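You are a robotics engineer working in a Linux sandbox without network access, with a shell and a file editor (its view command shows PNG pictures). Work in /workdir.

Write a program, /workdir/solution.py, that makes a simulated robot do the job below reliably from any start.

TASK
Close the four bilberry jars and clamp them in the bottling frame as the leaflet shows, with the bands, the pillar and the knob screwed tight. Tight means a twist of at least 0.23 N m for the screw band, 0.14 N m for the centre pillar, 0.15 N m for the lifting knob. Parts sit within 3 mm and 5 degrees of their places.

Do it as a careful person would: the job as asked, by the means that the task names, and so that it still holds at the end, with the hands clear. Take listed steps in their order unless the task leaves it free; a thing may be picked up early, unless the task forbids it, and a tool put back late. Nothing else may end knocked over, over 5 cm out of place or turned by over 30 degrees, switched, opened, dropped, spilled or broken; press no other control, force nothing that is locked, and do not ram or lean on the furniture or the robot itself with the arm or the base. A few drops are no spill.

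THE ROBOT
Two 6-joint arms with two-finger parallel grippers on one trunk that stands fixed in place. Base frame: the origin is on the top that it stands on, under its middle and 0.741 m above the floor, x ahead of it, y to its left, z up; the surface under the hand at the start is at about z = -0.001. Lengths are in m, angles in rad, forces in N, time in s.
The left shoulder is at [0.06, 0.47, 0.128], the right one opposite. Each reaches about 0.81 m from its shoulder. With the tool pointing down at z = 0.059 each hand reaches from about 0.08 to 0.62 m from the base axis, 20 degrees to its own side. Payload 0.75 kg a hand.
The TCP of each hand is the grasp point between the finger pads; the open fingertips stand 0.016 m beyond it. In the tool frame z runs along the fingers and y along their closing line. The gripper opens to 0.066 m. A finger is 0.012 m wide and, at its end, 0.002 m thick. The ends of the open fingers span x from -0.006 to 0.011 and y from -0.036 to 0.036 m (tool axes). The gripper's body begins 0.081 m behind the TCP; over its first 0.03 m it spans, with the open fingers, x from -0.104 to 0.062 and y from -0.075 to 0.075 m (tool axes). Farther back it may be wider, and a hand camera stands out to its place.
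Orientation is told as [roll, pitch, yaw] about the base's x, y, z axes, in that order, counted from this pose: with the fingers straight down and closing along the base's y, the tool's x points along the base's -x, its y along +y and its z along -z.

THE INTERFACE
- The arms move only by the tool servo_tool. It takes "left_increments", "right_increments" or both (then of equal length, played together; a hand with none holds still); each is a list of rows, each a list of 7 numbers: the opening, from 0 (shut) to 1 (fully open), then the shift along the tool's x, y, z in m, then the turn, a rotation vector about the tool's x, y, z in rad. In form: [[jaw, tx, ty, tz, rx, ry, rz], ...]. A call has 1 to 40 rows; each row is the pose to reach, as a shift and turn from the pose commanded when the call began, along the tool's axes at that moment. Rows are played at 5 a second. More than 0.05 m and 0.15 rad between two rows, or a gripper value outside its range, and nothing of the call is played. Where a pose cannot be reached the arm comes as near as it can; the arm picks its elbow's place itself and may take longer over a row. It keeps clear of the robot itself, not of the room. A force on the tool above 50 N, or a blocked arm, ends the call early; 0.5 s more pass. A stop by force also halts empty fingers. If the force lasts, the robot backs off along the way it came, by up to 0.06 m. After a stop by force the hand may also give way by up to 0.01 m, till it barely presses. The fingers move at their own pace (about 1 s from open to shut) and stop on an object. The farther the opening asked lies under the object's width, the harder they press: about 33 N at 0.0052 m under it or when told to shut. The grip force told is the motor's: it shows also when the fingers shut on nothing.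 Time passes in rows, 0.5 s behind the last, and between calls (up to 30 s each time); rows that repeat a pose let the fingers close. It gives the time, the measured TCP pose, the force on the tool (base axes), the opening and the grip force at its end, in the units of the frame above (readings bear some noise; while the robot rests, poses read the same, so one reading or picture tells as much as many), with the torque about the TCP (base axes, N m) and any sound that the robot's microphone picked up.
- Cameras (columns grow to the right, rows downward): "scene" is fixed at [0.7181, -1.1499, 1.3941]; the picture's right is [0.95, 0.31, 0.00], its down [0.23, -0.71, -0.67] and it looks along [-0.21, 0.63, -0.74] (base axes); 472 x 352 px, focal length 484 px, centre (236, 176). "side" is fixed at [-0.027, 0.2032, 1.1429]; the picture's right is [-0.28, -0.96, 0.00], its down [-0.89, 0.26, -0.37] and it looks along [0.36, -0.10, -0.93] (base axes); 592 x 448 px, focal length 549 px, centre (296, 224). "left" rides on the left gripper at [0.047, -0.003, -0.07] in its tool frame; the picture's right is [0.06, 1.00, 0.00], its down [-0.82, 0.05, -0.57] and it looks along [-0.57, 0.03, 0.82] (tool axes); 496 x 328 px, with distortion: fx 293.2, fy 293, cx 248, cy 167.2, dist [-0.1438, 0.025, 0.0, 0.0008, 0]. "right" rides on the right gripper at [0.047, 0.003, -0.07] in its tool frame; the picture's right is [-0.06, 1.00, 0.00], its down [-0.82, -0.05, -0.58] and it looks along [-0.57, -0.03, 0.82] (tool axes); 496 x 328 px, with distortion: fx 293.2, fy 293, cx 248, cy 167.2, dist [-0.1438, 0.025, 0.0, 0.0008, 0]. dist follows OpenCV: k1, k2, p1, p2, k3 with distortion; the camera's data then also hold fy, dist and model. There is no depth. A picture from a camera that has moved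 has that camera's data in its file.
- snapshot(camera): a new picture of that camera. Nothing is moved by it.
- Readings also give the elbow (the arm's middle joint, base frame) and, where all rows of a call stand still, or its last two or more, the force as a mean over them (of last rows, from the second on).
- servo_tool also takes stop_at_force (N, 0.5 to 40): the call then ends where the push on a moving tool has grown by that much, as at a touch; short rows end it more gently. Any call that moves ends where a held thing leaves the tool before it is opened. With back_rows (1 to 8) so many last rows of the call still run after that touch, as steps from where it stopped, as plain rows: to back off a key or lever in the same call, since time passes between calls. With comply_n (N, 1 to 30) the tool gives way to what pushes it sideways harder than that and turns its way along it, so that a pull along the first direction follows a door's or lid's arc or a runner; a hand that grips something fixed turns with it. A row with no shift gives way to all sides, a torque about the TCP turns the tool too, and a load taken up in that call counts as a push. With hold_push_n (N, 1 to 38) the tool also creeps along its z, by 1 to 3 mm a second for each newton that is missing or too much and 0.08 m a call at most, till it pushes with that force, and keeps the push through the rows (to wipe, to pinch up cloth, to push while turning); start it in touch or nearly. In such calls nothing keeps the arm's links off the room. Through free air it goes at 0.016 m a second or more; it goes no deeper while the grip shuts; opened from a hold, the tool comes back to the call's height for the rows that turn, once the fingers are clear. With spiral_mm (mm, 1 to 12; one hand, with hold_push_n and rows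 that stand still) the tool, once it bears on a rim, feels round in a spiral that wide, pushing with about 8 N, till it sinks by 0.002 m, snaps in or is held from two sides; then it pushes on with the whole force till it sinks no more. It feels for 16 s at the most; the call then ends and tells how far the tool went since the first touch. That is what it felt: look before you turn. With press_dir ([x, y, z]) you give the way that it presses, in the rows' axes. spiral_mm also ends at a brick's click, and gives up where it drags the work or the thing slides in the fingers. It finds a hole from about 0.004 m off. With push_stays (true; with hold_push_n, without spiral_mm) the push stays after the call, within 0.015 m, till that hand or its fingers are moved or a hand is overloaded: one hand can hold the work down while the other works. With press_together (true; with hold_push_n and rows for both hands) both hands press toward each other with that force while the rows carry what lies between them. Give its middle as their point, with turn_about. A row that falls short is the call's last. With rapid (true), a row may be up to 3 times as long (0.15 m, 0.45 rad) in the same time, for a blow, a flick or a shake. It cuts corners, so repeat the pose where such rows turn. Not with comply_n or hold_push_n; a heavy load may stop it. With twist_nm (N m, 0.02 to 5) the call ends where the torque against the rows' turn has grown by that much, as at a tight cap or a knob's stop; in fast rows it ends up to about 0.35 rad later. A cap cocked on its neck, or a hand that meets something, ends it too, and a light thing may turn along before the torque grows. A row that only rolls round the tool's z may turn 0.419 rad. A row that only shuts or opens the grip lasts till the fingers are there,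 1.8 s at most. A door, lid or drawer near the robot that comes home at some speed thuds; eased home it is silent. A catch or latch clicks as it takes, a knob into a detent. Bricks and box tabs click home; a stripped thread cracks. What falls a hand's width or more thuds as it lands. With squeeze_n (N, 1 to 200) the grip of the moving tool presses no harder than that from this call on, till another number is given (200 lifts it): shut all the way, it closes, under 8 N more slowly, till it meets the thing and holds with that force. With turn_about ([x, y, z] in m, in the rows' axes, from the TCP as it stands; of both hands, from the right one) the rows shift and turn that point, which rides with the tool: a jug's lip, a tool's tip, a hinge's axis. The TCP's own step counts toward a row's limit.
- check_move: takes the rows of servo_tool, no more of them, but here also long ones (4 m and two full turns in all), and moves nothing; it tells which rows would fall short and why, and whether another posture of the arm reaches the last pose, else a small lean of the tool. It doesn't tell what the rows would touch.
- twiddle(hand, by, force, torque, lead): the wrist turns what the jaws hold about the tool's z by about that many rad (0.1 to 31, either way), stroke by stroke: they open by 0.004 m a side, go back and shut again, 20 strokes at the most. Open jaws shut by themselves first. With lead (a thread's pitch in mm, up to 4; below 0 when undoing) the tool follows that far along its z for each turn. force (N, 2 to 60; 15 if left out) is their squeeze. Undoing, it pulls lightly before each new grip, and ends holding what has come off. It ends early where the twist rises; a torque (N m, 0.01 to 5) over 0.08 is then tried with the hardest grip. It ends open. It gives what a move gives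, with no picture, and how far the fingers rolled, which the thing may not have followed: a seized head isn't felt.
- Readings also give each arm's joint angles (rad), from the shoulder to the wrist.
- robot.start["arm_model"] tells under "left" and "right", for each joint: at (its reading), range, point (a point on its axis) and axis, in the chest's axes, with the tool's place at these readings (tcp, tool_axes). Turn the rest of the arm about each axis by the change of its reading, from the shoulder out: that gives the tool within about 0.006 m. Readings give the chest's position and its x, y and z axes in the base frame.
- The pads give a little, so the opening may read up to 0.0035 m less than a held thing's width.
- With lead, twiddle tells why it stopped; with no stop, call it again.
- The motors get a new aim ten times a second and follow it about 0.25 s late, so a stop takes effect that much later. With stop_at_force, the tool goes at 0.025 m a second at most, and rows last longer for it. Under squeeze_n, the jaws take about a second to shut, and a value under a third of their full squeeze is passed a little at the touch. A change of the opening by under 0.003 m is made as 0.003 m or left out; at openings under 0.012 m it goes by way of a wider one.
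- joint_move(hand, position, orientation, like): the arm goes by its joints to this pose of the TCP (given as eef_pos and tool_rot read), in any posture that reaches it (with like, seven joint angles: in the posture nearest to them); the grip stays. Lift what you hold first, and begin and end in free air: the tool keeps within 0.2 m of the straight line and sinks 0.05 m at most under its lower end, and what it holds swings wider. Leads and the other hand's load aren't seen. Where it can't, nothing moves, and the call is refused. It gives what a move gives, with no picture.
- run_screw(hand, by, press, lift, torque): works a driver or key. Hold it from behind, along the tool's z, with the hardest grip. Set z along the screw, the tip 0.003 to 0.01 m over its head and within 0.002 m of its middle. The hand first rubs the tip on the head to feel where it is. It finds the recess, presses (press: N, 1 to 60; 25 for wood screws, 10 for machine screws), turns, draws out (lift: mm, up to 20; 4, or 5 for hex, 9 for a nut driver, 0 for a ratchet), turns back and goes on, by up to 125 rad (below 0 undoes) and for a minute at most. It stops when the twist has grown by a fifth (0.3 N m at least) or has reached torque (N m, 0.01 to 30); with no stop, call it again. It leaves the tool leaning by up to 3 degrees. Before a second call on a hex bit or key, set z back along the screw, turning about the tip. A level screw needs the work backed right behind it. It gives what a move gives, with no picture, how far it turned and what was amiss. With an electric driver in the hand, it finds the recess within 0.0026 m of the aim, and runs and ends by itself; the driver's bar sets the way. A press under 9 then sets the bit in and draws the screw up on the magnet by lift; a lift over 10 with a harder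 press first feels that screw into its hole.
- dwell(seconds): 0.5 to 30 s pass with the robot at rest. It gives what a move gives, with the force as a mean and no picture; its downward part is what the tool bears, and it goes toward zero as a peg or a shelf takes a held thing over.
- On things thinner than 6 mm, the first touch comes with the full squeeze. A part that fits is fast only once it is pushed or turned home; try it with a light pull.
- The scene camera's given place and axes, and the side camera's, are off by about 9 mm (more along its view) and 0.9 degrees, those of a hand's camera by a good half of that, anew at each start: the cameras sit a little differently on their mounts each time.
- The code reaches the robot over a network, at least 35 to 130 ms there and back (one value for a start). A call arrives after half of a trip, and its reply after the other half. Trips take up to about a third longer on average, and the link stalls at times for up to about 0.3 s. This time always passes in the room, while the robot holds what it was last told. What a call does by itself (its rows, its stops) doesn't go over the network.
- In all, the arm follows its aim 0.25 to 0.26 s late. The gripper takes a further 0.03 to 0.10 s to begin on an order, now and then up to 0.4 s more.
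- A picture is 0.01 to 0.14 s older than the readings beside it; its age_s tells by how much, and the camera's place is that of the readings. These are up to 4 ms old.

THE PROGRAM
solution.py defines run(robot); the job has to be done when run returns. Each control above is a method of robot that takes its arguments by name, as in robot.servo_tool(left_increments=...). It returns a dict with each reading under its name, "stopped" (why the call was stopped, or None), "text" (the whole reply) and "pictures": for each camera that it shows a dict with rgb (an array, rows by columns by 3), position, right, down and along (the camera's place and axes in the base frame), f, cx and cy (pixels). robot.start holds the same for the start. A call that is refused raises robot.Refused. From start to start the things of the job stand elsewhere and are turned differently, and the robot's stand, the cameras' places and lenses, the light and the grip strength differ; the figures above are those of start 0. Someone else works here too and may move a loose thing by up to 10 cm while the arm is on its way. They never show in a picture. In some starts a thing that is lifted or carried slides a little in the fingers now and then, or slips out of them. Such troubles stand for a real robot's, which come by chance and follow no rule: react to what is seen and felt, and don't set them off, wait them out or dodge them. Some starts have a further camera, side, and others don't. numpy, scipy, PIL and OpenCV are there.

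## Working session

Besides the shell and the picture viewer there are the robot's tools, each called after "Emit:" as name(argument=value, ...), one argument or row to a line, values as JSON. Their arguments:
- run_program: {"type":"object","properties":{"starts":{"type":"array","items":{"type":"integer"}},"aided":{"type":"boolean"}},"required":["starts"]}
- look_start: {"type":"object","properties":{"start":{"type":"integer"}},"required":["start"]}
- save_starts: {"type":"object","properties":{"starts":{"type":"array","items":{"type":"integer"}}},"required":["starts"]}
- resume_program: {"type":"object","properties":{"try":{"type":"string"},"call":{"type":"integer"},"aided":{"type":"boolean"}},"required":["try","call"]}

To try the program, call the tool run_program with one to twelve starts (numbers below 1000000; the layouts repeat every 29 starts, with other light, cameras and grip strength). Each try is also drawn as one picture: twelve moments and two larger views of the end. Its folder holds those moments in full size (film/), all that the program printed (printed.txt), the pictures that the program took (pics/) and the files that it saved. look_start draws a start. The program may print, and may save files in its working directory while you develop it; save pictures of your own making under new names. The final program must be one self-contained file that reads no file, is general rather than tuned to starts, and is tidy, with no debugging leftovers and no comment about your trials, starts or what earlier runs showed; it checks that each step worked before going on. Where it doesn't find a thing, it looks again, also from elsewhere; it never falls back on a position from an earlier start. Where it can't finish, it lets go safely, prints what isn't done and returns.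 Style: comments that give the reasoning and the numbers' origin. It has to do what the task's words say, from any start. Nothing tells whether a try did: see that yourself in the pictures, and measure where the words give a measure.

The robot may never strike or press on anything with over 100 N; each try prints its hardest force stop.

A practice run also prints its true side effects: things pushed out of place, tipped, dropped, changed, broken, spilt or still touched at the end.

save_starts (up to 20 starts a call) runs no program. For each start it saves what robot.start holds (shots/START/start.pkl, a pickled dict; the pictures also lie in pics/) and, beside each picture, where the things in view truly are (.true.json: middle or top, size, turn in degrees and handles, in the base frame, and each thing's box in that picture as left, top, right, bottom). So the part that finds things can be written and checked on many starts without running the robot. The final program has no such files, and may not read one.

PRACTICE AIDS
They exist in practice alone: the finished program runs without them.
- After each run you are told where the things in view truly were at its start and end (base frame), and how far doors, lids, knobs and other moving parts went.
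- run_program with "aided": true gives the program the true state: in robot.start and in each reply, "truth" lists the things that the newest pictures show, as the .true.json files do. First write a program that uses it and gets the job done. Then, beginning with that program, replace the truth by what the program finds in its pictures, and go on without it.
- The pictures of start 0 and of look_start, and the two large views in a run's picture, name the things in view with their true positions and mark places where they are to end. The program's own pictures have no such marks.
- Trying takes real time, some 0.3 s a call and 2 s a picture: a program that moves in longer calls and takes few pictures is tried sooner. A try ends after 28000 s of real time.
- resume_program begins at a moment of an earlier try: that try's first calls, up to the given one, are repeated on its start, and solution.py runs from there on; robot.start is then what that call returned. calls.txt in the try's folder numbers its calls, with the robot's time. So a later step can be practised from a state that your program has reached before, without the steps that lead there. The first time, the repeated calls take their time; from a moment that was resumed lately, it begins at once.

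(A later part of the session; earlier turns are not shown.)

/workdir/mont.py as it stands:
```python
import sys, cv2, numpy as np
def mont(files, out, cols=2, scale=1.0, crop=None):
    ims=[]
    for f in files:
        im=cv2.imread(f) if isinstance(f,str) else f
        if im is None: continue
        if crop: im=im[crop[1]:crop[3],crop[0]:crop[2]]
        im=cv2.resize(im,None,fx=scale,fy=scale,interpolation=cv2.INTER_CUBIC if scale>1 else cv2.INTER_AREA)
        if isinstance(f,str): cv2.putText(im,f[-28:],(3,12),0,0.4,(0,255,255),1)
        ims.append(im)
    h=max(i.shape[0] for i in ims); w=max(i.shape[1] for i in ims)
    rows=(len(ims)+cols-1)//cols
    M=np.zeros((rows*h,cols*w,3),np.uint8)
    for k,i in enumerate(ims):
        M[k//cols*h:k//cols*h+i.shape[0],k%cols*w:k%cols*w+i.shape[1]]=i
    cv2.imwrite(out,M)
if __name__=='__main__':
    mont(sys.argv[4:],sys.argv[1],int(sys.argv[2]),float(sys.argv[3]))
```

View /tmp/m.jpg

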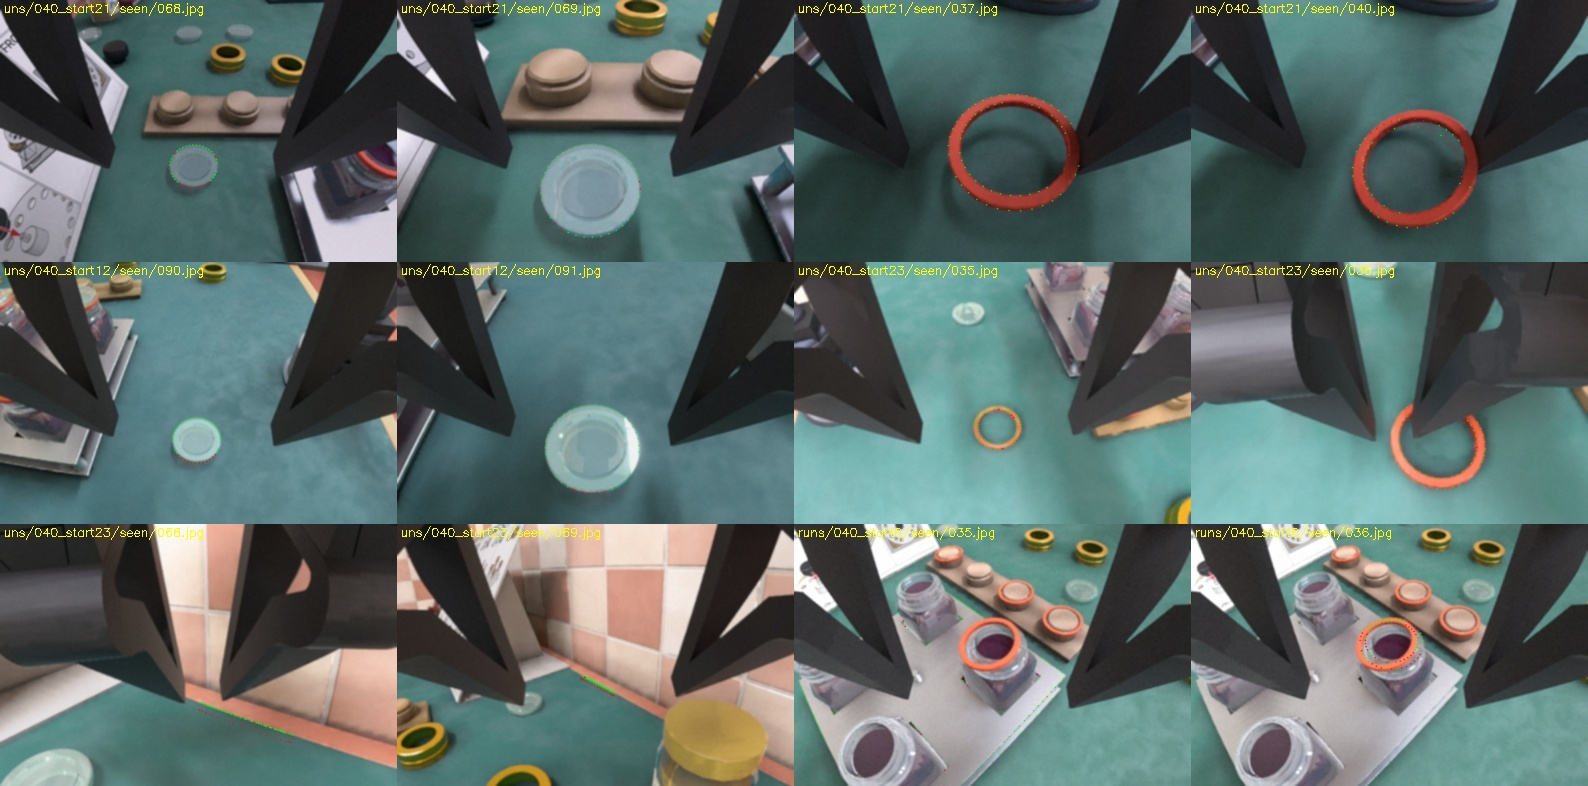

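```bash
cd /workdir && wc -l src/*.py x/*.py lab.py && cat src/a_geom.py src/b_arm.py
```

```text
   162 src/a_geom.py
   309 src/b_arm.py
   132 src/c_shapes.py
   174 src/d_view.py
    69 src/e_calib.py
   111 src/f_find.py
   197 src/g_scene.py
   189 src/h_plan.py
   452 src/i_job.py
    82 x/base0.py
    79 x/dev.py
    26 x/e1.py
    29 x/e2.py
    20 x/e3.py
    15 x/e4.py
    18 x/e5.py
    86 x/e6.py
    11 x/full.py
    12 x/r.py
    47 x/vis0.py
   218 lab.py
  2438 total
"""Closes four bilberry jars and clamps them in the bottling frame.

The leaflet's order is kept: jars, sealing rings, glass discs, screw bands, centre pillar,
keeper plate, lifting knob.

The arms' readings are off by degrees and the fits are about a millimetre wide, so the hand
cameras do the measuring:
  1. Both hands look over the table. Those pictures find the parts and the free room, and
     they calibrate each arm (joint offsets, sag, camera mount) and the table's height.
  2. Each part is looked at again from close by before it is taken, then in the fingers
     together with the frame before it is set in, and once more after it is let go.
Lengths are in m, angles in rad, forces in N.
"""
import itertools
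from collections import namedtuple

import cv2
import numpy as np
from scipy import ndimage
from scipy.optimize import linear_sum_assignment, lsq_linear
from scipy.spatial.transform import Rotation


class Trouble(Exception):
    """A step did not work; the message says which and how."""


class Stuck(Exception):
    """The job cannot go on; the message says why."""


# ----------------------------------------------------------------------------------------
# Geometry and kinematics
# ----------------------------------------------------------------------------------------

UP = np.array([0.0, 0.0, 1.0])
DOWN = np.diag([-1.0, 1.0, -1.0])  # the tool's axes at roll = pitch = yaw = 0


def rotation(vector):
    return Rotation.from_rotvec(np.reshape(vector, (-1, 3))).as_matrix().reshape(np.shape(vector) + (3,))


def rotation_vector(matrix):
    return Rotation.from_matrix(matrix).as_rotvec()


def about_z(angle):
    return (np.multiply.outer(np.cos(angle), [[1, 0, 0], [0, 1, 0], [0, 0, 0]]) + np.diag(UP)
            + np.multiply.outer(np.sin(angle), [[0, -1, 0], [1, 0, 0], [0, 0, 0]]))


def about_y(angle):
    return np.roll(about_z(angle), (-1, -1), (-2, -1))


def wrap(angle, period=2 * np.pi):
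    return (angle + period / 2) % period - period / 2


def norm(vectors):
    return np.sqrt(np.einsum("...i,...i", vectors, vectors))


def unit(vectors):
    return vectors / np.maximum(norm(vectors), 1e-12)[..., None]


def bearing(vector):
    return np.arctan2(vector[..., 1], vector[..., 0])


def carried(offset):
    """Turns a shift and turn about one point into the same motion about a point `offset` away."""
    matrix = np.eye(6)
    matrix[:3, 3:] = np.cross(np.eye(3), offset).T
    return matrix


def tool_axes(yaw, lean=0.0):
    """Fingers down, closing line level; with lean > 0 they point ahead, along the yaw."""
    return about_z(yaw) @ about_y(-lean) @ DOWN


def yaw_of(axes):
    return np.arctan2(-axes[..., 0, 1], axes[..., 1, 1])


def tilt_of(axes):
    """How far a tool's or a part's z is from plumb."""
    return np.arccos(np.minimum(abs(axes[..., 2, 2]), 1))


def ahead_of(axes):
    """The level direction in which a hand's camera looks."""
    return about_z(yaw_of(axes))[..., 0]


class Links:
    """One arm's kinematics, in angles of its own that are alike for both arms: waist,
    shoulder (0 upright), elbow (0 straight), forearm roll, wrist pitch, wrist roll."""

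    REAL = [0, 1, 3, 4, 5, 6]  # the third of the seven readings belongs to no joint

    def __init__(self, model, chest):
        points = np.array(model["point"])[self.REAL] + chest
        self.shoulder, elbow, wrist = points[1], points[2], points[4]
        upper, fore = elbow - self.shoulder, wrist - elbow
        hand = np.array(model["tcp"]) + chest - wrist
        self.lengths = norm(np.array([upper, fore, hand]))
        axes = np.array(model["axis"])[self.REAL]
        self.signs = np.sign([axes[0, 2], 1, 1, axes[3] @ fore, 1, axes[5] @ hand])
        # The upper arm is cranked: it is not upright when the shoulder reads zero.
        crank = np.arctan2(upper @ np.cross(axes[1], UP), upper[2]) - model["at"][1]
        self.zero = np.array([0, crank, -crank, 0, 0, 0])
        self.low, self.high = np.sort([self.angles(end) for end in np.transpose(model["range"])], 0)

    def angles(self, readings):
        return np.array(readings)[self.REAL] * self.signs + self.zero

    def chain(self, angles):
        """The elbow, the wrist, the TCP, the tool's axes and the six joints' axes."""
        a = np.moveaxis(np.asarray(angles), -1, 0)
        waist = about_z(a[0])
        fore = waist @ about_y(a[1] + a[2])
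        rolled = fore @ about_z(a[3])
        tool = rolled @ about_y(a[4]) @ about_z(a[5])
        elbow = self.shoulder + self.lengths[0] * (waist @ about_y(a[1]))[..., 2]
        wrist = elbow + self.lengths[1] * fore[..., 2]
        tcp = wrist + self.lengths[2] * tool[..., 2]
        axes = [waist[..., 2], waist[..., 1], waist[..., 1], fore[..., 2], rolled[..., 1], tool[..., 2]]
        return elbow, wrist, tcp, tool, np.stack(axes, -2)

    def pose(self, angles):
        return self.chain(angles)[2:4]

    def jacobian(self, angles):
        """Shift of the TCP and turn of the tool (rows) for each joint (columns)."""
        elbow, wrist, tcp, _, axes = self.chain(angles)
        pivots = np.array([self.shoulder, self.shoulder, elbow, wrist, wrist, wrist])
        return np.vstack([np.cross(axes, tcp - pivots).T, axes.T])

    def levers(self, angles):
        """Gravity's lever at each joint, the weight taken to sit in the gripper's body."""
        elbow, wrist, tcp, _, axes = self.chain(angles)
        pivots = np.array([self.shoulder, self.shoulder, elbow, wrist, wrist, wrist])
        return -np.cross(axes, (wrist + tcp) / 2 - pivots)[:, 2]

    def solve(self, tcp, axes):
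        """The elbow-up angles for poses; out of reach, the elbow comes out straight."""
        upper, fore, hand = self.lengths
        wrist = tcp - hand * axes[..., 2] - self.shoulder
        waist = bearing(wrist)
        elbow = np.arccos(np.clip((norm(wrist) ** 2 - upper**2 - fore**2) / (2 * upper * fore), -1, 1))
        shoulder = np.arctan2(norm(wrist[..., :2]), wrist[..., 2]) - np.arctan2(
            fore * np.sin(elbow), upper + fore * np.cos(elbow))
        rest = np.swapaxes(about_z(waist) @ about_y(shoulder + elbow), -1, -2) @ axes
        return np.stack([waist, shoulder, elbow, np.arctan2(rest[..., 1, 2], rest[..., 0, 2]),
                         np.arccos(np.clip(rest[..., 2, 2], -1, 1)),
                         np.arctan2(rest[..., 2, 1], -rest[..., 2, 0])], -1)


# ----------------------------------------------------------------------------------------
# Moving an arm
# ----------------------------------------------------------------------------------------

OPEN = 0.066  # the gripper's full opening
TIP = 0.016  # the fingertips stand this far beyond the TCP
POST = 0.03  # the radius of the post that stands on the origin
SHOULDER, ROLL = np.eye(6)[[1, 5]]
STIFFNESS = 250  # of the shoulder, in N m for each rad


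class Lag:
    """How far a joint's command has to lie beyond the angle at which it is to rest.

    Gravity pulls each joint below its command and friction holds it back against the way it
    last went; at the stretched shoulder the two ways lie 0.045 rad (25 mm) apart. The first
    guesses below are this kind of arm's; a Kalman filter for each joint rescales them from
    every free move and keeps a drifting rest, which also takes up a load's weight.
    """

    SAG = np.array([0, -0.057, -0.016, 0, 0, 0])  # rad per m of gravity's lever
    PLAY = np.array([0.003, 0.009, 0.008, 0.003, 0.006, 0.003])  # half of friction's band
    PLAY_PER_LEVER = np.array([0, 0.026, 0, 0, 0, 0])
    SCATTER = 0.004  # of the place where a joint comes to rest

    def __init__(self):
        self.state = np.tile([0.0, 1.0, 1.0], (6, 1))  # rest, factor of SAG, factor of PLAY
        self.spread = np.tile(np.diag([0.002**2, 0.3**2, 0.4**2]), (6, 1, 1))

    def terms(self, levers, way):
        play = self.PLAY + self.PLAY_PER_LEVER * abs(levers)
        return np.stack([np.ones(6), self.SAG * levers, way * play], 1)

    def expected(self, levers, way):
        return (self.terms(levers, way) * self.state).sum(1)

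    def loosen(self, by):
        self.spread[:, 0, 0] += np.square(by)

    def learn(self, levers, way, lag, moved):
        self.loosen((self.SAG != 0) * min(0.0005 + 0.01 * abs(moved).max(), 0.002) + 0.0002)
        terms = self.terms(levers, way)
        for j in np.flatnonzero((abs(way) > 0.99) & (moved * way > 0.002)):
            pull = self.spread[j] @ terms[j]
            gain = pull / (terms[j] @ pull + self.SCATTER**2)
            self.state[j] += gain * np.clip(lag[j] - terms[j] @ self.state[j], -0.015, 0.015)
            self.spread[j] -= np.outer(gain, pull)


class Arm:
    """One arm. Poses given to it and read from it are true ones, as far as calibrated."""

    def __init__(self, robot, name):
        self.robot, self.name = robot, name
        self.links = Links(robot.start["arm_model"][name], np.array(robot.start["chest position"]))
        self.side = np.sign(self.links.shoulder[1])
        # The joints' offsets (6), the foot's shift and turn (6), the camera's shift and turn (6).
        self.errors = np.zeros(18)
        self.lag, self.way = Lag(), np.zeros(6)
        self.opening, self.squeeze = OPEN, None
        self.grip = self.held = None  # how it holds a part, and that part in the tool frame
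        self.read(robot.start)
        self.command = self.read_pose
        self.command_known = False
        picture = robot.start["pictures"][name]
        tcp, axes = self.read_pose
        camera = np.column_stack([picture[axis] for axis in ("right", "down", "along")])
        self.told_mount = axes.T @ (picture["position"] - tcp), rotation(rotation_vector(axes.T @ camera))

    def read(self, reply):
        def value(key):
            return np.array(reply[f"{self.name}_{key}"])

        self.read_pose = value("eef_pos"), Rotation.from_euler("xyz", value("tool_rot")).as_matrix() @ DOWN
        self.angles = self.links.angles(value("joint angles"))
        self.force, self.moment = value("wrist_force"), value("moment")
        self.width, self.pinch = float(value("gripper_width")), float(value("grasp_force"))

    def true_pose(self, angles, read_pose):
        """The pose reading is finer than the angles, so it is corrected, not replaced."""
        (ideal, real), (ideal_axes, real_axes) = self.links.pose([angles, angles + self.errors[:6]])
        shoulder, tilt = self.links.shoulder, rotation(self.errors[9:12])
        return (shoulder + self.errors[6:9] + tilt @ (read_pose[0] + real - ideal - shoulder),
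                tilt @ real_axes @ ideal_axes.T @ read_pose[1])

    @property
    def tcp(self):
        return self.true_pose(self.angles, self.read_pose)[0]

    @property
    def axes(self):
        return self.true_pose(self.angles, self.read_pose)[1]

    @property
    def tool(self):
        return Thing(None, self.tcp, self.axes)

    def mount(self):
        """The camera's place and axes in the tool frame."""
        return self.told_mount[0] + self.errors[12:15], rotation(self.errors[15:]) @ self.told_mount[1]

    def bearing_to(self, point):
        return bearing(point[:2] - self.links.shoulder[:2])

    def angles_for(self, tcp, axes):
        """The readings at which the tool truly has this pose."""
        shoulder, tilt = self.links.shoulder, rotation(self.errors[9:12])
        return self.links.solve(shoulder + (tcp - shoulder - self.errors[6:9]) @ tilt, tilt.T @ axes) - self.errors[:6]

    def reaches(self, tcp, axes):
        """Whether poses lie inside the joints' ranges, with elbow and wrist not quite straight and
        the forearm's axis 7 cm from the post."""
        angles = self.angles_for(tcp, axes)
        inside = ((angles > self.links.low + 0.05) & (angles < self.links.high - 0.05)).all(-1)
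        foot, span = self.links.shoulder[:2], (tcp - self.links.lengths[2] * axes[..., 2] - self.links.shoulder)[..., :2]
        clear = norm(foot + np.clip(-span @ foot / norm(span) ** 2, 0, 1)[..., None] * span) > POST + 0.07
        return inside & clear & (angles[..., 2] + min(self.errors[2], 0) > 0.15) & (angles[..., 4] > 0.3)

    def within_reach(self, tcp, axes, elbow=0.3):
        """The place drawn toward the shoulder, as far as it takes to keep the elbow this bent."""
        upper, fore, hand = self.links.lengths
        wrist = tcp - hand * axes[..., 2] - self.links.shoulder - self.errors[6:9]
        most = np.sqrt(upper**2 + fore**2 + 2 * upper * fore * np.cos(elbow) - wrist[..., 2] ** 2)
        return tcp - unit(wrist * [1, 1, 0]) * np.maximum(norm(wrist[..., :2]) - most, 0)[..., None]

    def polar_pose(self, inward, radius, height, lean=0.0, turn=0.0):
        """A pose told from the shoulder; its angles count toward the other arm."""
        angle = -self.side * inward
        place = self.links.shoulder * [1, 1, 0] + [radius * np.cos(angle), radius * np.sin(angle), height]
        return place, tool_axes(angle - self.side * turn, lean)

    def play(self, poses, **options):
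        """Commands raw poses as rows. Returns why the robot stopped early, or None."""
        if self.squeeze:
            options["squeeze_n"] = self.squeeze
        for first in range(0, len(poses), 40):
            part = poses[first:first + 40]
            place, axes = self.command
            rows = [[float(np.clip(self.opening / OPEN, 0, 1)), *(axes.T @ (p - place)).tolist(),
                     *rotation_vector(axes.T @ a).tolist()] for p, a in part]
            reply = self.robot.servo_tool(**{f"{self.name}_increments": rows}, **options)
            self.read(reply)
            stopped = reply["stopped"] or ("out of reach" if "out of reach" in reply["text"] else None)
            if stopped:
                # After a stop the robot commands about the pose that it has reached.
                self.command, self.command_known = self.read_pose, False
                return stopped
            self.command = part[-1]
        return None

    def follow(self, path, free=True, extra=0.0, **options):
        """Goes through joint readings, each commanded ahead by its lag and by `extra`."""
        begin = before = self.angles
        poses = [self.command]
        for angles in path:
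            self.way = np.clip(self.way + (angles - before) / 0.001, -1, 1)
            before = angles
            command = angles + self.lag.expected(self.links.levers(angles), self.way) + extra
            command[2] = max(command[2], 0.08)  # a straight elbow could flip over
            poses += between(poses[-1], self.links.pose(command), 0.048, 0.145)
        stopped = self.play(poses[1:] + poses[-1:], **options)
        if free and not stopped:
            self.lag.learn(self.links.levers(self.angles), self.way, command - self.angles, self.angles - begin)
        return stopped

    def nudge(self, changes, **options):
        """Moves the joints by small changes. Whatever lag or push they have now is kept."""
        lag = self.links.solve(*self.command) - self.angles
        return self.follow(self.angles + changes, False, lag - self.lag.expected(self.links.levers(self.angles), self.way),
                           **options)

    def motion_at(self, point):
        """How each joint shifts a point of the tool (given in the tool frame) and turns it."""
        return carried(self.axes @ point) @ self.links.jacobian(self.angles + self.errors[:6])

    def creep(self, point, aim, axes, tilt=0.05):
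        """A short, exact move, which brings a point of the tool to `aim`.

        If it can be helped, no joint with much friction turns back, for that would miss by a
        millimetre or two; the wrist makes up for it, and may `tilt` the tool that much.
        """
        weights = np.array([1, 1, 0.5] + [MM / tilt] * 3)
        miss = np.concatenate([aim - self.tool.at(point), rotation_vector(axes @ self.axes.T)])
        sticky, free = np.array([0, 1, 1, 0, 1, 0]) * self.way, np.array([1e-6, 1, 1, 1, 1, 1])
        onward = lsq_linear(weights[:, None] * self.motion_at(point), weights * miss,
                            (-free * (sticky <= 0), free * (sticky >= 0)), "bvls", 1e-14)
        change = onward.x if norm(onward.fun) < MM else np.linalg.solve(self.motion_at(point), miss)
        rows = int(norm(miss[:3]) / 0.004) + 1
        return self.nudge(np.arange(1, rows + 1)[:, None] / rows * change)

    @property
    def burden(self):
        """The torque with which the shoulder presses the tool down, beyond its friction of 1.3 N m.
        The readings are the joints' torques, told as a force and a moment at the wrist."""
        wrist, axes = self.links.chain(self.angles)[1::3]
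        return max(-axes[1] @ (np.cross(wrist - self.links.shoulder, self.force) + self.moment) - 1.3, 0)

    def poise(self, changes=np.zeros((1, 6)), sinking=False):
        """Commands small changes of the joints, counted from the middle of friction's band, where
        a joint neither pushes nor creeps. A `sinking` shoulder's count from the band's lower end,
        and it goes on pressing with up to 1 N m."""
        levers, way, command = self.links.levers(self.angles), SHOULDER * sinking, self.links.solve(*self.command)
        rest = np.where((self.way != 0) | changes.any(0), self.angles + self.lag.expected(levers, 0), command)
        rest[1] = (command + self.lag.expected(levers, way) - self.lag.expected(levers, self.way))[1]
        rest[1] -= max(self.burden - sinking, 0) / STIFFNESS
        self.way = way
        return self.play([self.links.pose(rest + change) for change in [*changes, changes[-1]]])

    def sway(self, point, offsets, sinking=False):
        """Moves a point of the tool through level offsets from where it is, by the wrist alone.
        Returns by how much the wrist's joints fell short."""
        wrist = offsets * [1, 1, 0] @ np.linalg.inv(self.motion_at(point)[[0, 1, 5], 3:]).T
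        expected = self.angles[3:] + wrist[-1]
        self.poise(np.pad(wrist, [(0, 0), (3, 0)]), sinking)
        return expected - self.angles[3:]

    def stir(self, point, aim, radius, rows, sinking=False):
        """Lets a point of the tool spiral in on `aim`, which shakes the wrist free of its friction."""
        spiral = np.linspace(radius, 0, rows)[:, None] * about_z(np.arange(rows) * 0.6 * np.pi)[..., 0]
        return self.sway(point, aim - self.tool.at(point) + spiral, sinking)

    def centre(self, point, aim, within=0.0005):
        """Brings a point of the tool to where `lower` will take it on to `aim`.

        The joints stick and slip in steps of some 1.5 mm, but a spiral from twice that ends
        within about 0.5 mm; a worse one is done again.
        """
        for attempt in range(8):
            here, descent = self.tool.at(point), self.motion_at(point)[:3, 1]
            start = aim + descent * (here - aim)[2] / descent[2]
            log('    centre', (here - start)[:2] * 1e3)
            if norm(start - here) < within * (1 + attempt / 8):
                break
            self.lag.state[3:, 0] += 0.3 * self.stir(point, start, 0.0028, 8)

    def lower(self, point, height, beyond=0.0):
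        """Lowers a point of the tool to a height and gently `beyond` it, or till it bears on something.

        The shoulder alone moves. The other joints rest in their friction, so the way is exact.
        """
        lever = -self.motion_at(point)[2, 1]
        for _ in range(12):
            above = self.tool.at(point)[2] - height
            if above + beyond < 0.0012 or self.burden > 2 * lever:
                break
            step = np.clip(above, min(beyond, 0.0025), 0.009)
            self.poise(np.linspace(0, step / lever, int(step / 0.003) + 2)[:, None] * SHOULDER, True)
            log('    lower', step * 1e3, (self.tool.at(point)[2] - height) * 1e3, self.burden / lever)

    @property
    def twist(self):
        """The torque with which the wrist screws in, its own friction included."""
        return -self.moment @ self.read_pose[1][:, 2]

    def roll(self, by, step, lead=0.0, **options):
        """Rolls the wrist by `step` a row; the shoulder follows a thread down by `lead` a turn."""
        way = ROLL - SHOULDER * lead / (2 * np.pi) / self.links.jacobian(self.angles)[2, 1]
        command, angles = self.links.solve(*self.command), np.linspace(0, by, int(abs(by) / step) + 2)
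        return self.play([self.links.pose(command + angle * way) for angle in [*angles[1:], by]], **options)

    def go(self, poses, **options):
        return self.follow([self.angles_for(*pose) for pose in poses], **options)

    def line(self, tcp, axes, step=0.02, **options):
        """Goes straight to a pose, by `step` in each fifth of a second."""
        return self.go(between((self.tcp, self.axes), (tcp, axes), step, 0.13), **options)

    def arc(self, start, end):
        """The way between two poses round the shoulder, on which no joint passes its end."""
        places, axes = (np.array(pair) for pair in zip(start, end))
        angles, offsets = self.angles_for(places, axes), places - self.links.shoulder
        polar = np.column_stack([bearing(offsets), norm(offsets[:, :2]), offsets[:, 2]])
        yaws = angles[:, 0] - angles[:, 5]
        tilts = about_z(-yaws) @ axes
        tilting = rotation_vector(tilts[1] @ tilts[0].T)
        length = norm((polar[1] - polar[0]) * [polar[:, 1].max(), 1, 1])
        count = int(max(length / 0.035, (abs(yaws[1] - yaws[0]) + norm(tilting)) / 0.13)) + 1
        poses = []
        for share in np.arange(1, count + 1) / count:
            angle, radius, height = polar[0] + share * (polar[1] - polar[0])
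            place = self.links.shoulder + [radius * np.cos(angle), radius * np.sin(angle), height]
            poses.append((place, about_z(yaws[0] + share * (yaws[1] - yaws[0])) @ rotation(share * tilting) @ tilts[0]))
        return poses

    def fix_command(self):
        """Rows count from the commanded pose, which no reading tells; a joint move sets it."""
        place, axes = self.links.pose(self.angles + self.lag.expected(self.links.levers(self.angles), 0))
        try:
            reply = self.robot.joint_move(hand=self.name, position=place.tolist(),
                                          orientation=Rotation.from_matrix(axes @ DOWN).as_euler("xyz").tolist())
        except self.robot.Refused:
            self.lag.loosen(0.005)
            return
        self.read(reply)
        self.way, self.command_known = np.zeros(6), not reply["stopped"]
        self.command = (place, axes) if self.command_known else self.read_pose

    def set_fingers(self, opening, squeeze=None):
        self.opening, self.squeeze = opening, squeeze or self.squeeze
        self.play([self.command] * 2)


def between(start, end, step, turn):
    """Evenly spaced poses after `start` up to `end`, no farther apart than step and turn."""
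    shift, turning = end[0] - start[0], rotation_vector(start[1].T @ end[1])
    count = int(max(norm(shift) / step, norm(turning) / turn)) + 1
    return [(start[0] + s * shift, start[1] @ rotation(s * turning)) for s in np.arange(1, count + 1) / count]
```

```bash
cd /workdir && cat src/h_plan.py
```

```text
# ----------------------------------------------------------------------------------------
# Planning grips and ways
# ----------------------------------------------------------------------------------------

# How deep under a part's top the pads touch it, how far the fingertips reach beyond that, its
# width there, the squeeze, where its axis lies in the tool's x and y, how wide the fingers gape.
Grip = namedtuple("Grip", "touch beyond width squeeze x y gape", defaults=(0.0, 0.0, OPEN))
GRIPS = {JAR: Grip(0.044, 0, 0.052, 30, 0.002), RING: Grip(0.002, 0.002, 0.004, 15, 0.003, -0.0213, 0.016),
         DISC: Grip(0.0025, 0.002, 0.045, 15, 0.003), BAND: Grip(0.008, 0.005, 0.052, 20),
         PILLAR: Grip(0.008, 0.008, 0.022, 30), PLATE: Grip(0.008, 0.007, 0.0295, 33, 0.002),
         KNOB: Grip(0.007, 0.005, 0.038, 20)}
# A ring on its peg can only be taken across. A squeeze would fold it, so it is cradled: with the
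# fingertips on the rack's board it lies just above the pads, which stand out by a millimetre.
CRADLE = Grip(0.002, 0.013, 0.0448, 200, 0.003, 0, 0.053)
PADS = np.array([0.003, 0, TIP])  # midway between the fingertips, in the tool frame
# Points on the open hand: the fingers' tips, middles and roots, the camera, the body's underside.
HAND = np.array([(x, side * y, z) for side in (1, -1)
                 for xs, y, z in [((-6, 11), 36, 16), ((-14, 15), 49, -15), ((-22, 22), 62, -48), ((47, 60), 20, -68)]
                 for x in xs]
                + [(x, y, -81) for x in np.linspace(-104, 62, 7) for y in np.linspace(-75, 75, 6)]) * MM
CRUISE = 0.21  # the TCP's height on long ways: a carried jar then clears the others by 4 cm
YAWS = np.arange(24) * np.pi / 12
LEANS = np.array([0, 0.05, 0.1, 0.2, 0.3, 0.4, 0.5, 0.6, 0.7, 0.8])
DETOUR = 8  # what a second grip is reckoned to cost, where a lean of 0.3 rad costs 1

Leg = namedtuple("Leg", "cost arm grip take put target")  # take and put are the tool's axes


def grip_place(part, grip, axes):
    """The TCP's place for gripping a part with these tool axes."""
    normal = part.axes[:, 2]
    across = unit(axes[..., 1] - np.multiply.outer(axes[..., 1] @ normal / normal[2], UP))
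    return part.top - grip.touch * normal - grip.y * across - axes @ [grip.x, 0, TIP - grip.beyond]


def lookout(scene, seat, grip, axes):
    """Where the TCP halts before a seat: the camera sees past the held part, which clears the jars."""
    back = {JAR: 0.07, RING: 0.005, DISC: 0.07, PLATE: 0.03}.get(seat.shape, 0.1) + 0.06 * tilt_of(axes)
    rise = max(scene.table + 0.12 - seat.foot[2], FITS[seat.shape].entry + 0.025)
    beside = grip._replace(y=-grip.y / 2)
    return grip_place(seat, beside, axes) + rise * UP - ahead_of(axes) * back[..., None]


def crowding(scene, tcp, axes, but=(), hand=HAND):
    """A cost for each pose that grows as the hand comes nearer than 25 mm to anything."""
    points = tcp[..., None, :] + hand @ np.swapaxes(axes, -1, -2)
    cells = np.moveaxis((points - GRID[0, 0])[..., :2] / CELL, -1, 0)
    # The leaflet's stand, the one tall thing near the work, leans back by a quarter.
    gaps = [ndimage.map_coordinates(scene.room, cells, order=1, mode="nearest") + 0.25 * points[..., 2],
            norm(points[..., :2]) - POST - 0.02]
    gaps += [np.maximum(thing.gap(points), points[..., 2] - thing.top[2] - thing.shape.above)
             for thing in scene.things(but) if thing.gap(tcp).min() < 0.15]
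    return ((np.clip(0.025 - np.min(gaps, -1), 0, 0.04) / 0.012) ** 4).sum(0)


def grip_costs(scene, arm, part, grip, axes, but):
    """How awkward it is to hold a part at its place with each of these axes, and to lift it."""
    tcp, seated = grip_place(part, grip, axes), scene.frame.gap(part.top) < 0
    raised = tcp + (0.01 + seated * FITS[part.shape].entry) * UP
    lifted, high = raised + 0.04 * UP, tcp + (scene.table + CRUISE - tcp[..., 2:]) * UP
    possible = (arm.reaches(tcp, axes) & arm.reaches(arm.within_reach(high, axes), axes)
                & (norm(arm.within_reach(raised, axes) - raised) < 1e-6))
    angles = arm.angles_for(tcp, axes)
    but = but + [thing for thing in scene.things() if thing.gap(part.top) < 0]
    # A nearly straight elbow makes the height unsteady, by up to 3 mm.
    cost = (crowding(scene, tcp, axes, but) + norm(arm.within_reach(lifted, axes, 0.5) - lifted) / 0.01
            + (tilt_of(axes) / (0.07 if grip is CRADLE else 0.3)) ** 2
            + (angles[..., 3] / 0.4) ** 2 + (angles[..., 5] / 2.2) ** 2 + (0.7 / np.maximum(angles[..., 2], 0.1)) ** 4)
    if part.askew:  # a wall is taken where it is highest, anything else where it is level
        cost += ((axes[..., :2, 1] @ unit(part.axes[:2, 2]) - np.sign(grip.y)) / 0.2) ** 2
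    if seated:
        halt = arm.within_reach(lookout(scene, part, grip, axes), axes)
        possible &= arm.reaches(halt, axes)
        # The wrist's roll does the screwing, so its axis should stand plumb.
        cost += crowding(scene, halt, axes, but) + bool(FITS[part.shape].thread) * (tilt_of(axes) / 0.02) ** 2
    return np.where(possible, cost, np.inf)


def grip_axes(part, by_flats=True):
    """The tool axes to choose from, by lean and yaw. What has flat sides is taken by two of them."""
    sides = part.shape.sides if by_flats else 0
    yaws = yaw_of(part.axes) + np.pi / 2 + np.arange(sides) * 2 * np.pi / sides if sides else YAWS
    return tool_axes(yaws, LEANS[:, None])


def best_leg(scene, arms, part, grip, target):
    """The easiest way to carry a part to a target. It stays level, so the tool keeps its lean."""
    takes, puts, legs = grip_axes(part), grip_axes(target, part.shape is JAR), []
    for arm in arms:
        costs = (grip_costs(scene, arm, part, grip, takes, [part])[:, :, None]
                 + grip_costs(scene, arm, target, grip, puts, [part])[:, None, :])
        lean, take, put = np.unravel_index(costs.argmin(), costs.shape)
        legs.append(Leg(costs.min(), arm, grip, takes[lean, take], puts[lean, put], target))
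    return min(legs, key=lambda leg: leg.cost)


def free_spots(scene, part):
    """Places on the bare table, near the frame, where a part could be laid down."""
    points = GRID[::6, ::6] + (scene.table + part.shape.height) * UP
    gaps = np.min([scene.room[::6, ::6]] + [thing.gap(points) for thing in scene.things([part])], 0)
    points = points[gaps > min(part.shape.width / 2 + 0.022, gaps.max() - MM)]
    nearest = np.argsort(norm((points - scene.frame.top) * [0.6, 1, 0]))[:40]
    return [Thing(part.shape, point) for point in points[nearest]]


def next_pair(scene, arms, shape):
    """Which part goes to which stack next, so that all of its kind go most easily.

    The hardest jar goes first, while the frame is still open; of the others the easiest does.
    What lies loose on the frame is in the way, and so goes before all.
    """
    parts, stacks = scene.lying(shape), scene.waiting(shape)
    parts = [part for part in parts if scene.frame.gap(part.top) < 0] or parts
    costs = np.array([[min(best_leg(scene, arms, part, GRIPS[shape], scene.seat(stack, shape)).cost, 100)
                       for stack in stacks] for part in parts])
    pairs = sorted(zip(*linear_sum_assignment(costs)), key=lambda pair: costs[pair], reverse=shape is JAR)
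    return parts[pairs[0][0]], stacks[pairs[0][1]]


def detour(scene, arms, part, seat):
    """A leg to a handier place on the table, for a part that lies badly; or None.

    A ring goes on its jar only by its wall and from the bare table, for that grip is exact.
    """
    grip = GRIPS[part.shape]
    grips, direct = [grip], np.inf
    if part.askew:
        grips = [grip, grip._replace(y=-grip.y)]
    elif part.shape is RING and abs(part.top[2] - scene.table - PEG_TOP) < 0.006:
        grips = [CRADLE]
    else:
        direct = best_leg(scene, arms, part, grip, seat).cost
    if direct < DETOUR:
        return None
    legs = [best_leg(scene, arms, part, first, spot) for first in set(grips) for spot in free_spots(scene, part)]
    costs = [0.5 * leg.cost + best_leg(scene, arms, leg.target, grip, seat).cost for leg in legs]
    return legs[np.argmin(costs)] if min(costs) + DETOUR < direct else None


def way_to_table(scene, arm):
    """A leg that rids a hand of the part that it holds."""
    puts, legs = tool_axes(YAWS, tilt_of(arm.held.axes)), []
    for spot in free_spots(scene, arm.held):
        costs = grip_costs(scene, arm, spot, arm.grip, puts, [])
        spot.axes = about_z(YAWS[costs.argmin()])
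        legs.append(Leg(costs.min(), arm, arm.grip, None, puts[costs.argmin()], spot))
    return min(legs, key=lambda leg: leg.cost)


def stroke_range(scene, arm, stack, lean):
    """The wrist's rolls, round the present one, through which the hand can turn without a touch."""
    # A leaning hand cants the part by the lean times the angle turned; 0.03 rad is harmless.
    steps = np.arange(0, max(0.03 / max(lean, 0.005), 0.6), 0.05)
    hand, ends = HAND.copy(), []
    hand[HAND[:, 2] > -0.05, 1] -= np.sign(HAND[HAND[:, 2] > -0.05, 1]) * max(OPEN - arm.width - 0.012, 0) / 2
    for turns in (-steps, steps):
        rolls, axes = arm.angles[5] + turns, arm.axes @ about_z(turns)
        crowded = crowding(scene, arm.tcp, axes, stack, hand)
        free = (crowded < crowded[0] + 2) & (rolls > arm.links.low[5] + 0.1) & (rolls < arm.links.high[5] - 0.45)
        ends.append(rolls[max(np.cumprod(free).sum() - 1, 0)])
    return min(ends[0], ends[1] - 1.1), ends[1]


def route(scene, arm, tcp, axes):
    """Up, round the shoulder and down; where something is in the way, nearer to the shoulder."""
    def raised(place, tool):
        return arm.within_reach(place + max(scene.table + CRUISE - place[2], 0) * UP, tool), tool

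    def tucked(place, tool, radius):
        offset = (place - arm.links.shoulder) * [1, 1, 0]
        return place - unit(offset) * max(norm(offset) - radius, 0), tool

    def upright(place, tool, start, end):
        heights = np.linspace(start, end, int(abs(end - start) / 0.025) + 2)[1:]
        return [(arm.within_reach(np.array([*place[:2], height]), tool), tool) for height in heights]

    first, last = raised(arm.tcp, arm.axes), raised(tcp, axes)
    hand, ways = HAND, []
    if arm.held and arm.held.shape is PLATE:
        hand = np.vstack([HAND, arm.held.at(PLATE.edges(UP)[0][::4])])
    for radius in (1, 0.45, 0.38, 0.3, 0.22):
        stops = [first, tucked(*first, radius), tucked(*last, radius), last] if radius < 1 else [first, last]
        way = [(arm.within_reach(*pose), pose[1]) for pair in itertools.pairwise(stops) for pose in arm.arc(*pair)]
        places, tools = (np.array(column) for column in zip(*way))
        ways.append((crowding(scene, places, tools, hand=hand).max() + 100 * (~arm.reaches(places, tools)).any() - radius, way))
    return (upright(arm.tcp, arm.axes, arm.tcp[2], first[0][2]) + min(ways, key=lambda entry: entry[0])[1]
            + upright(tcp, axes, last[0][2], tcp[2]))
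```

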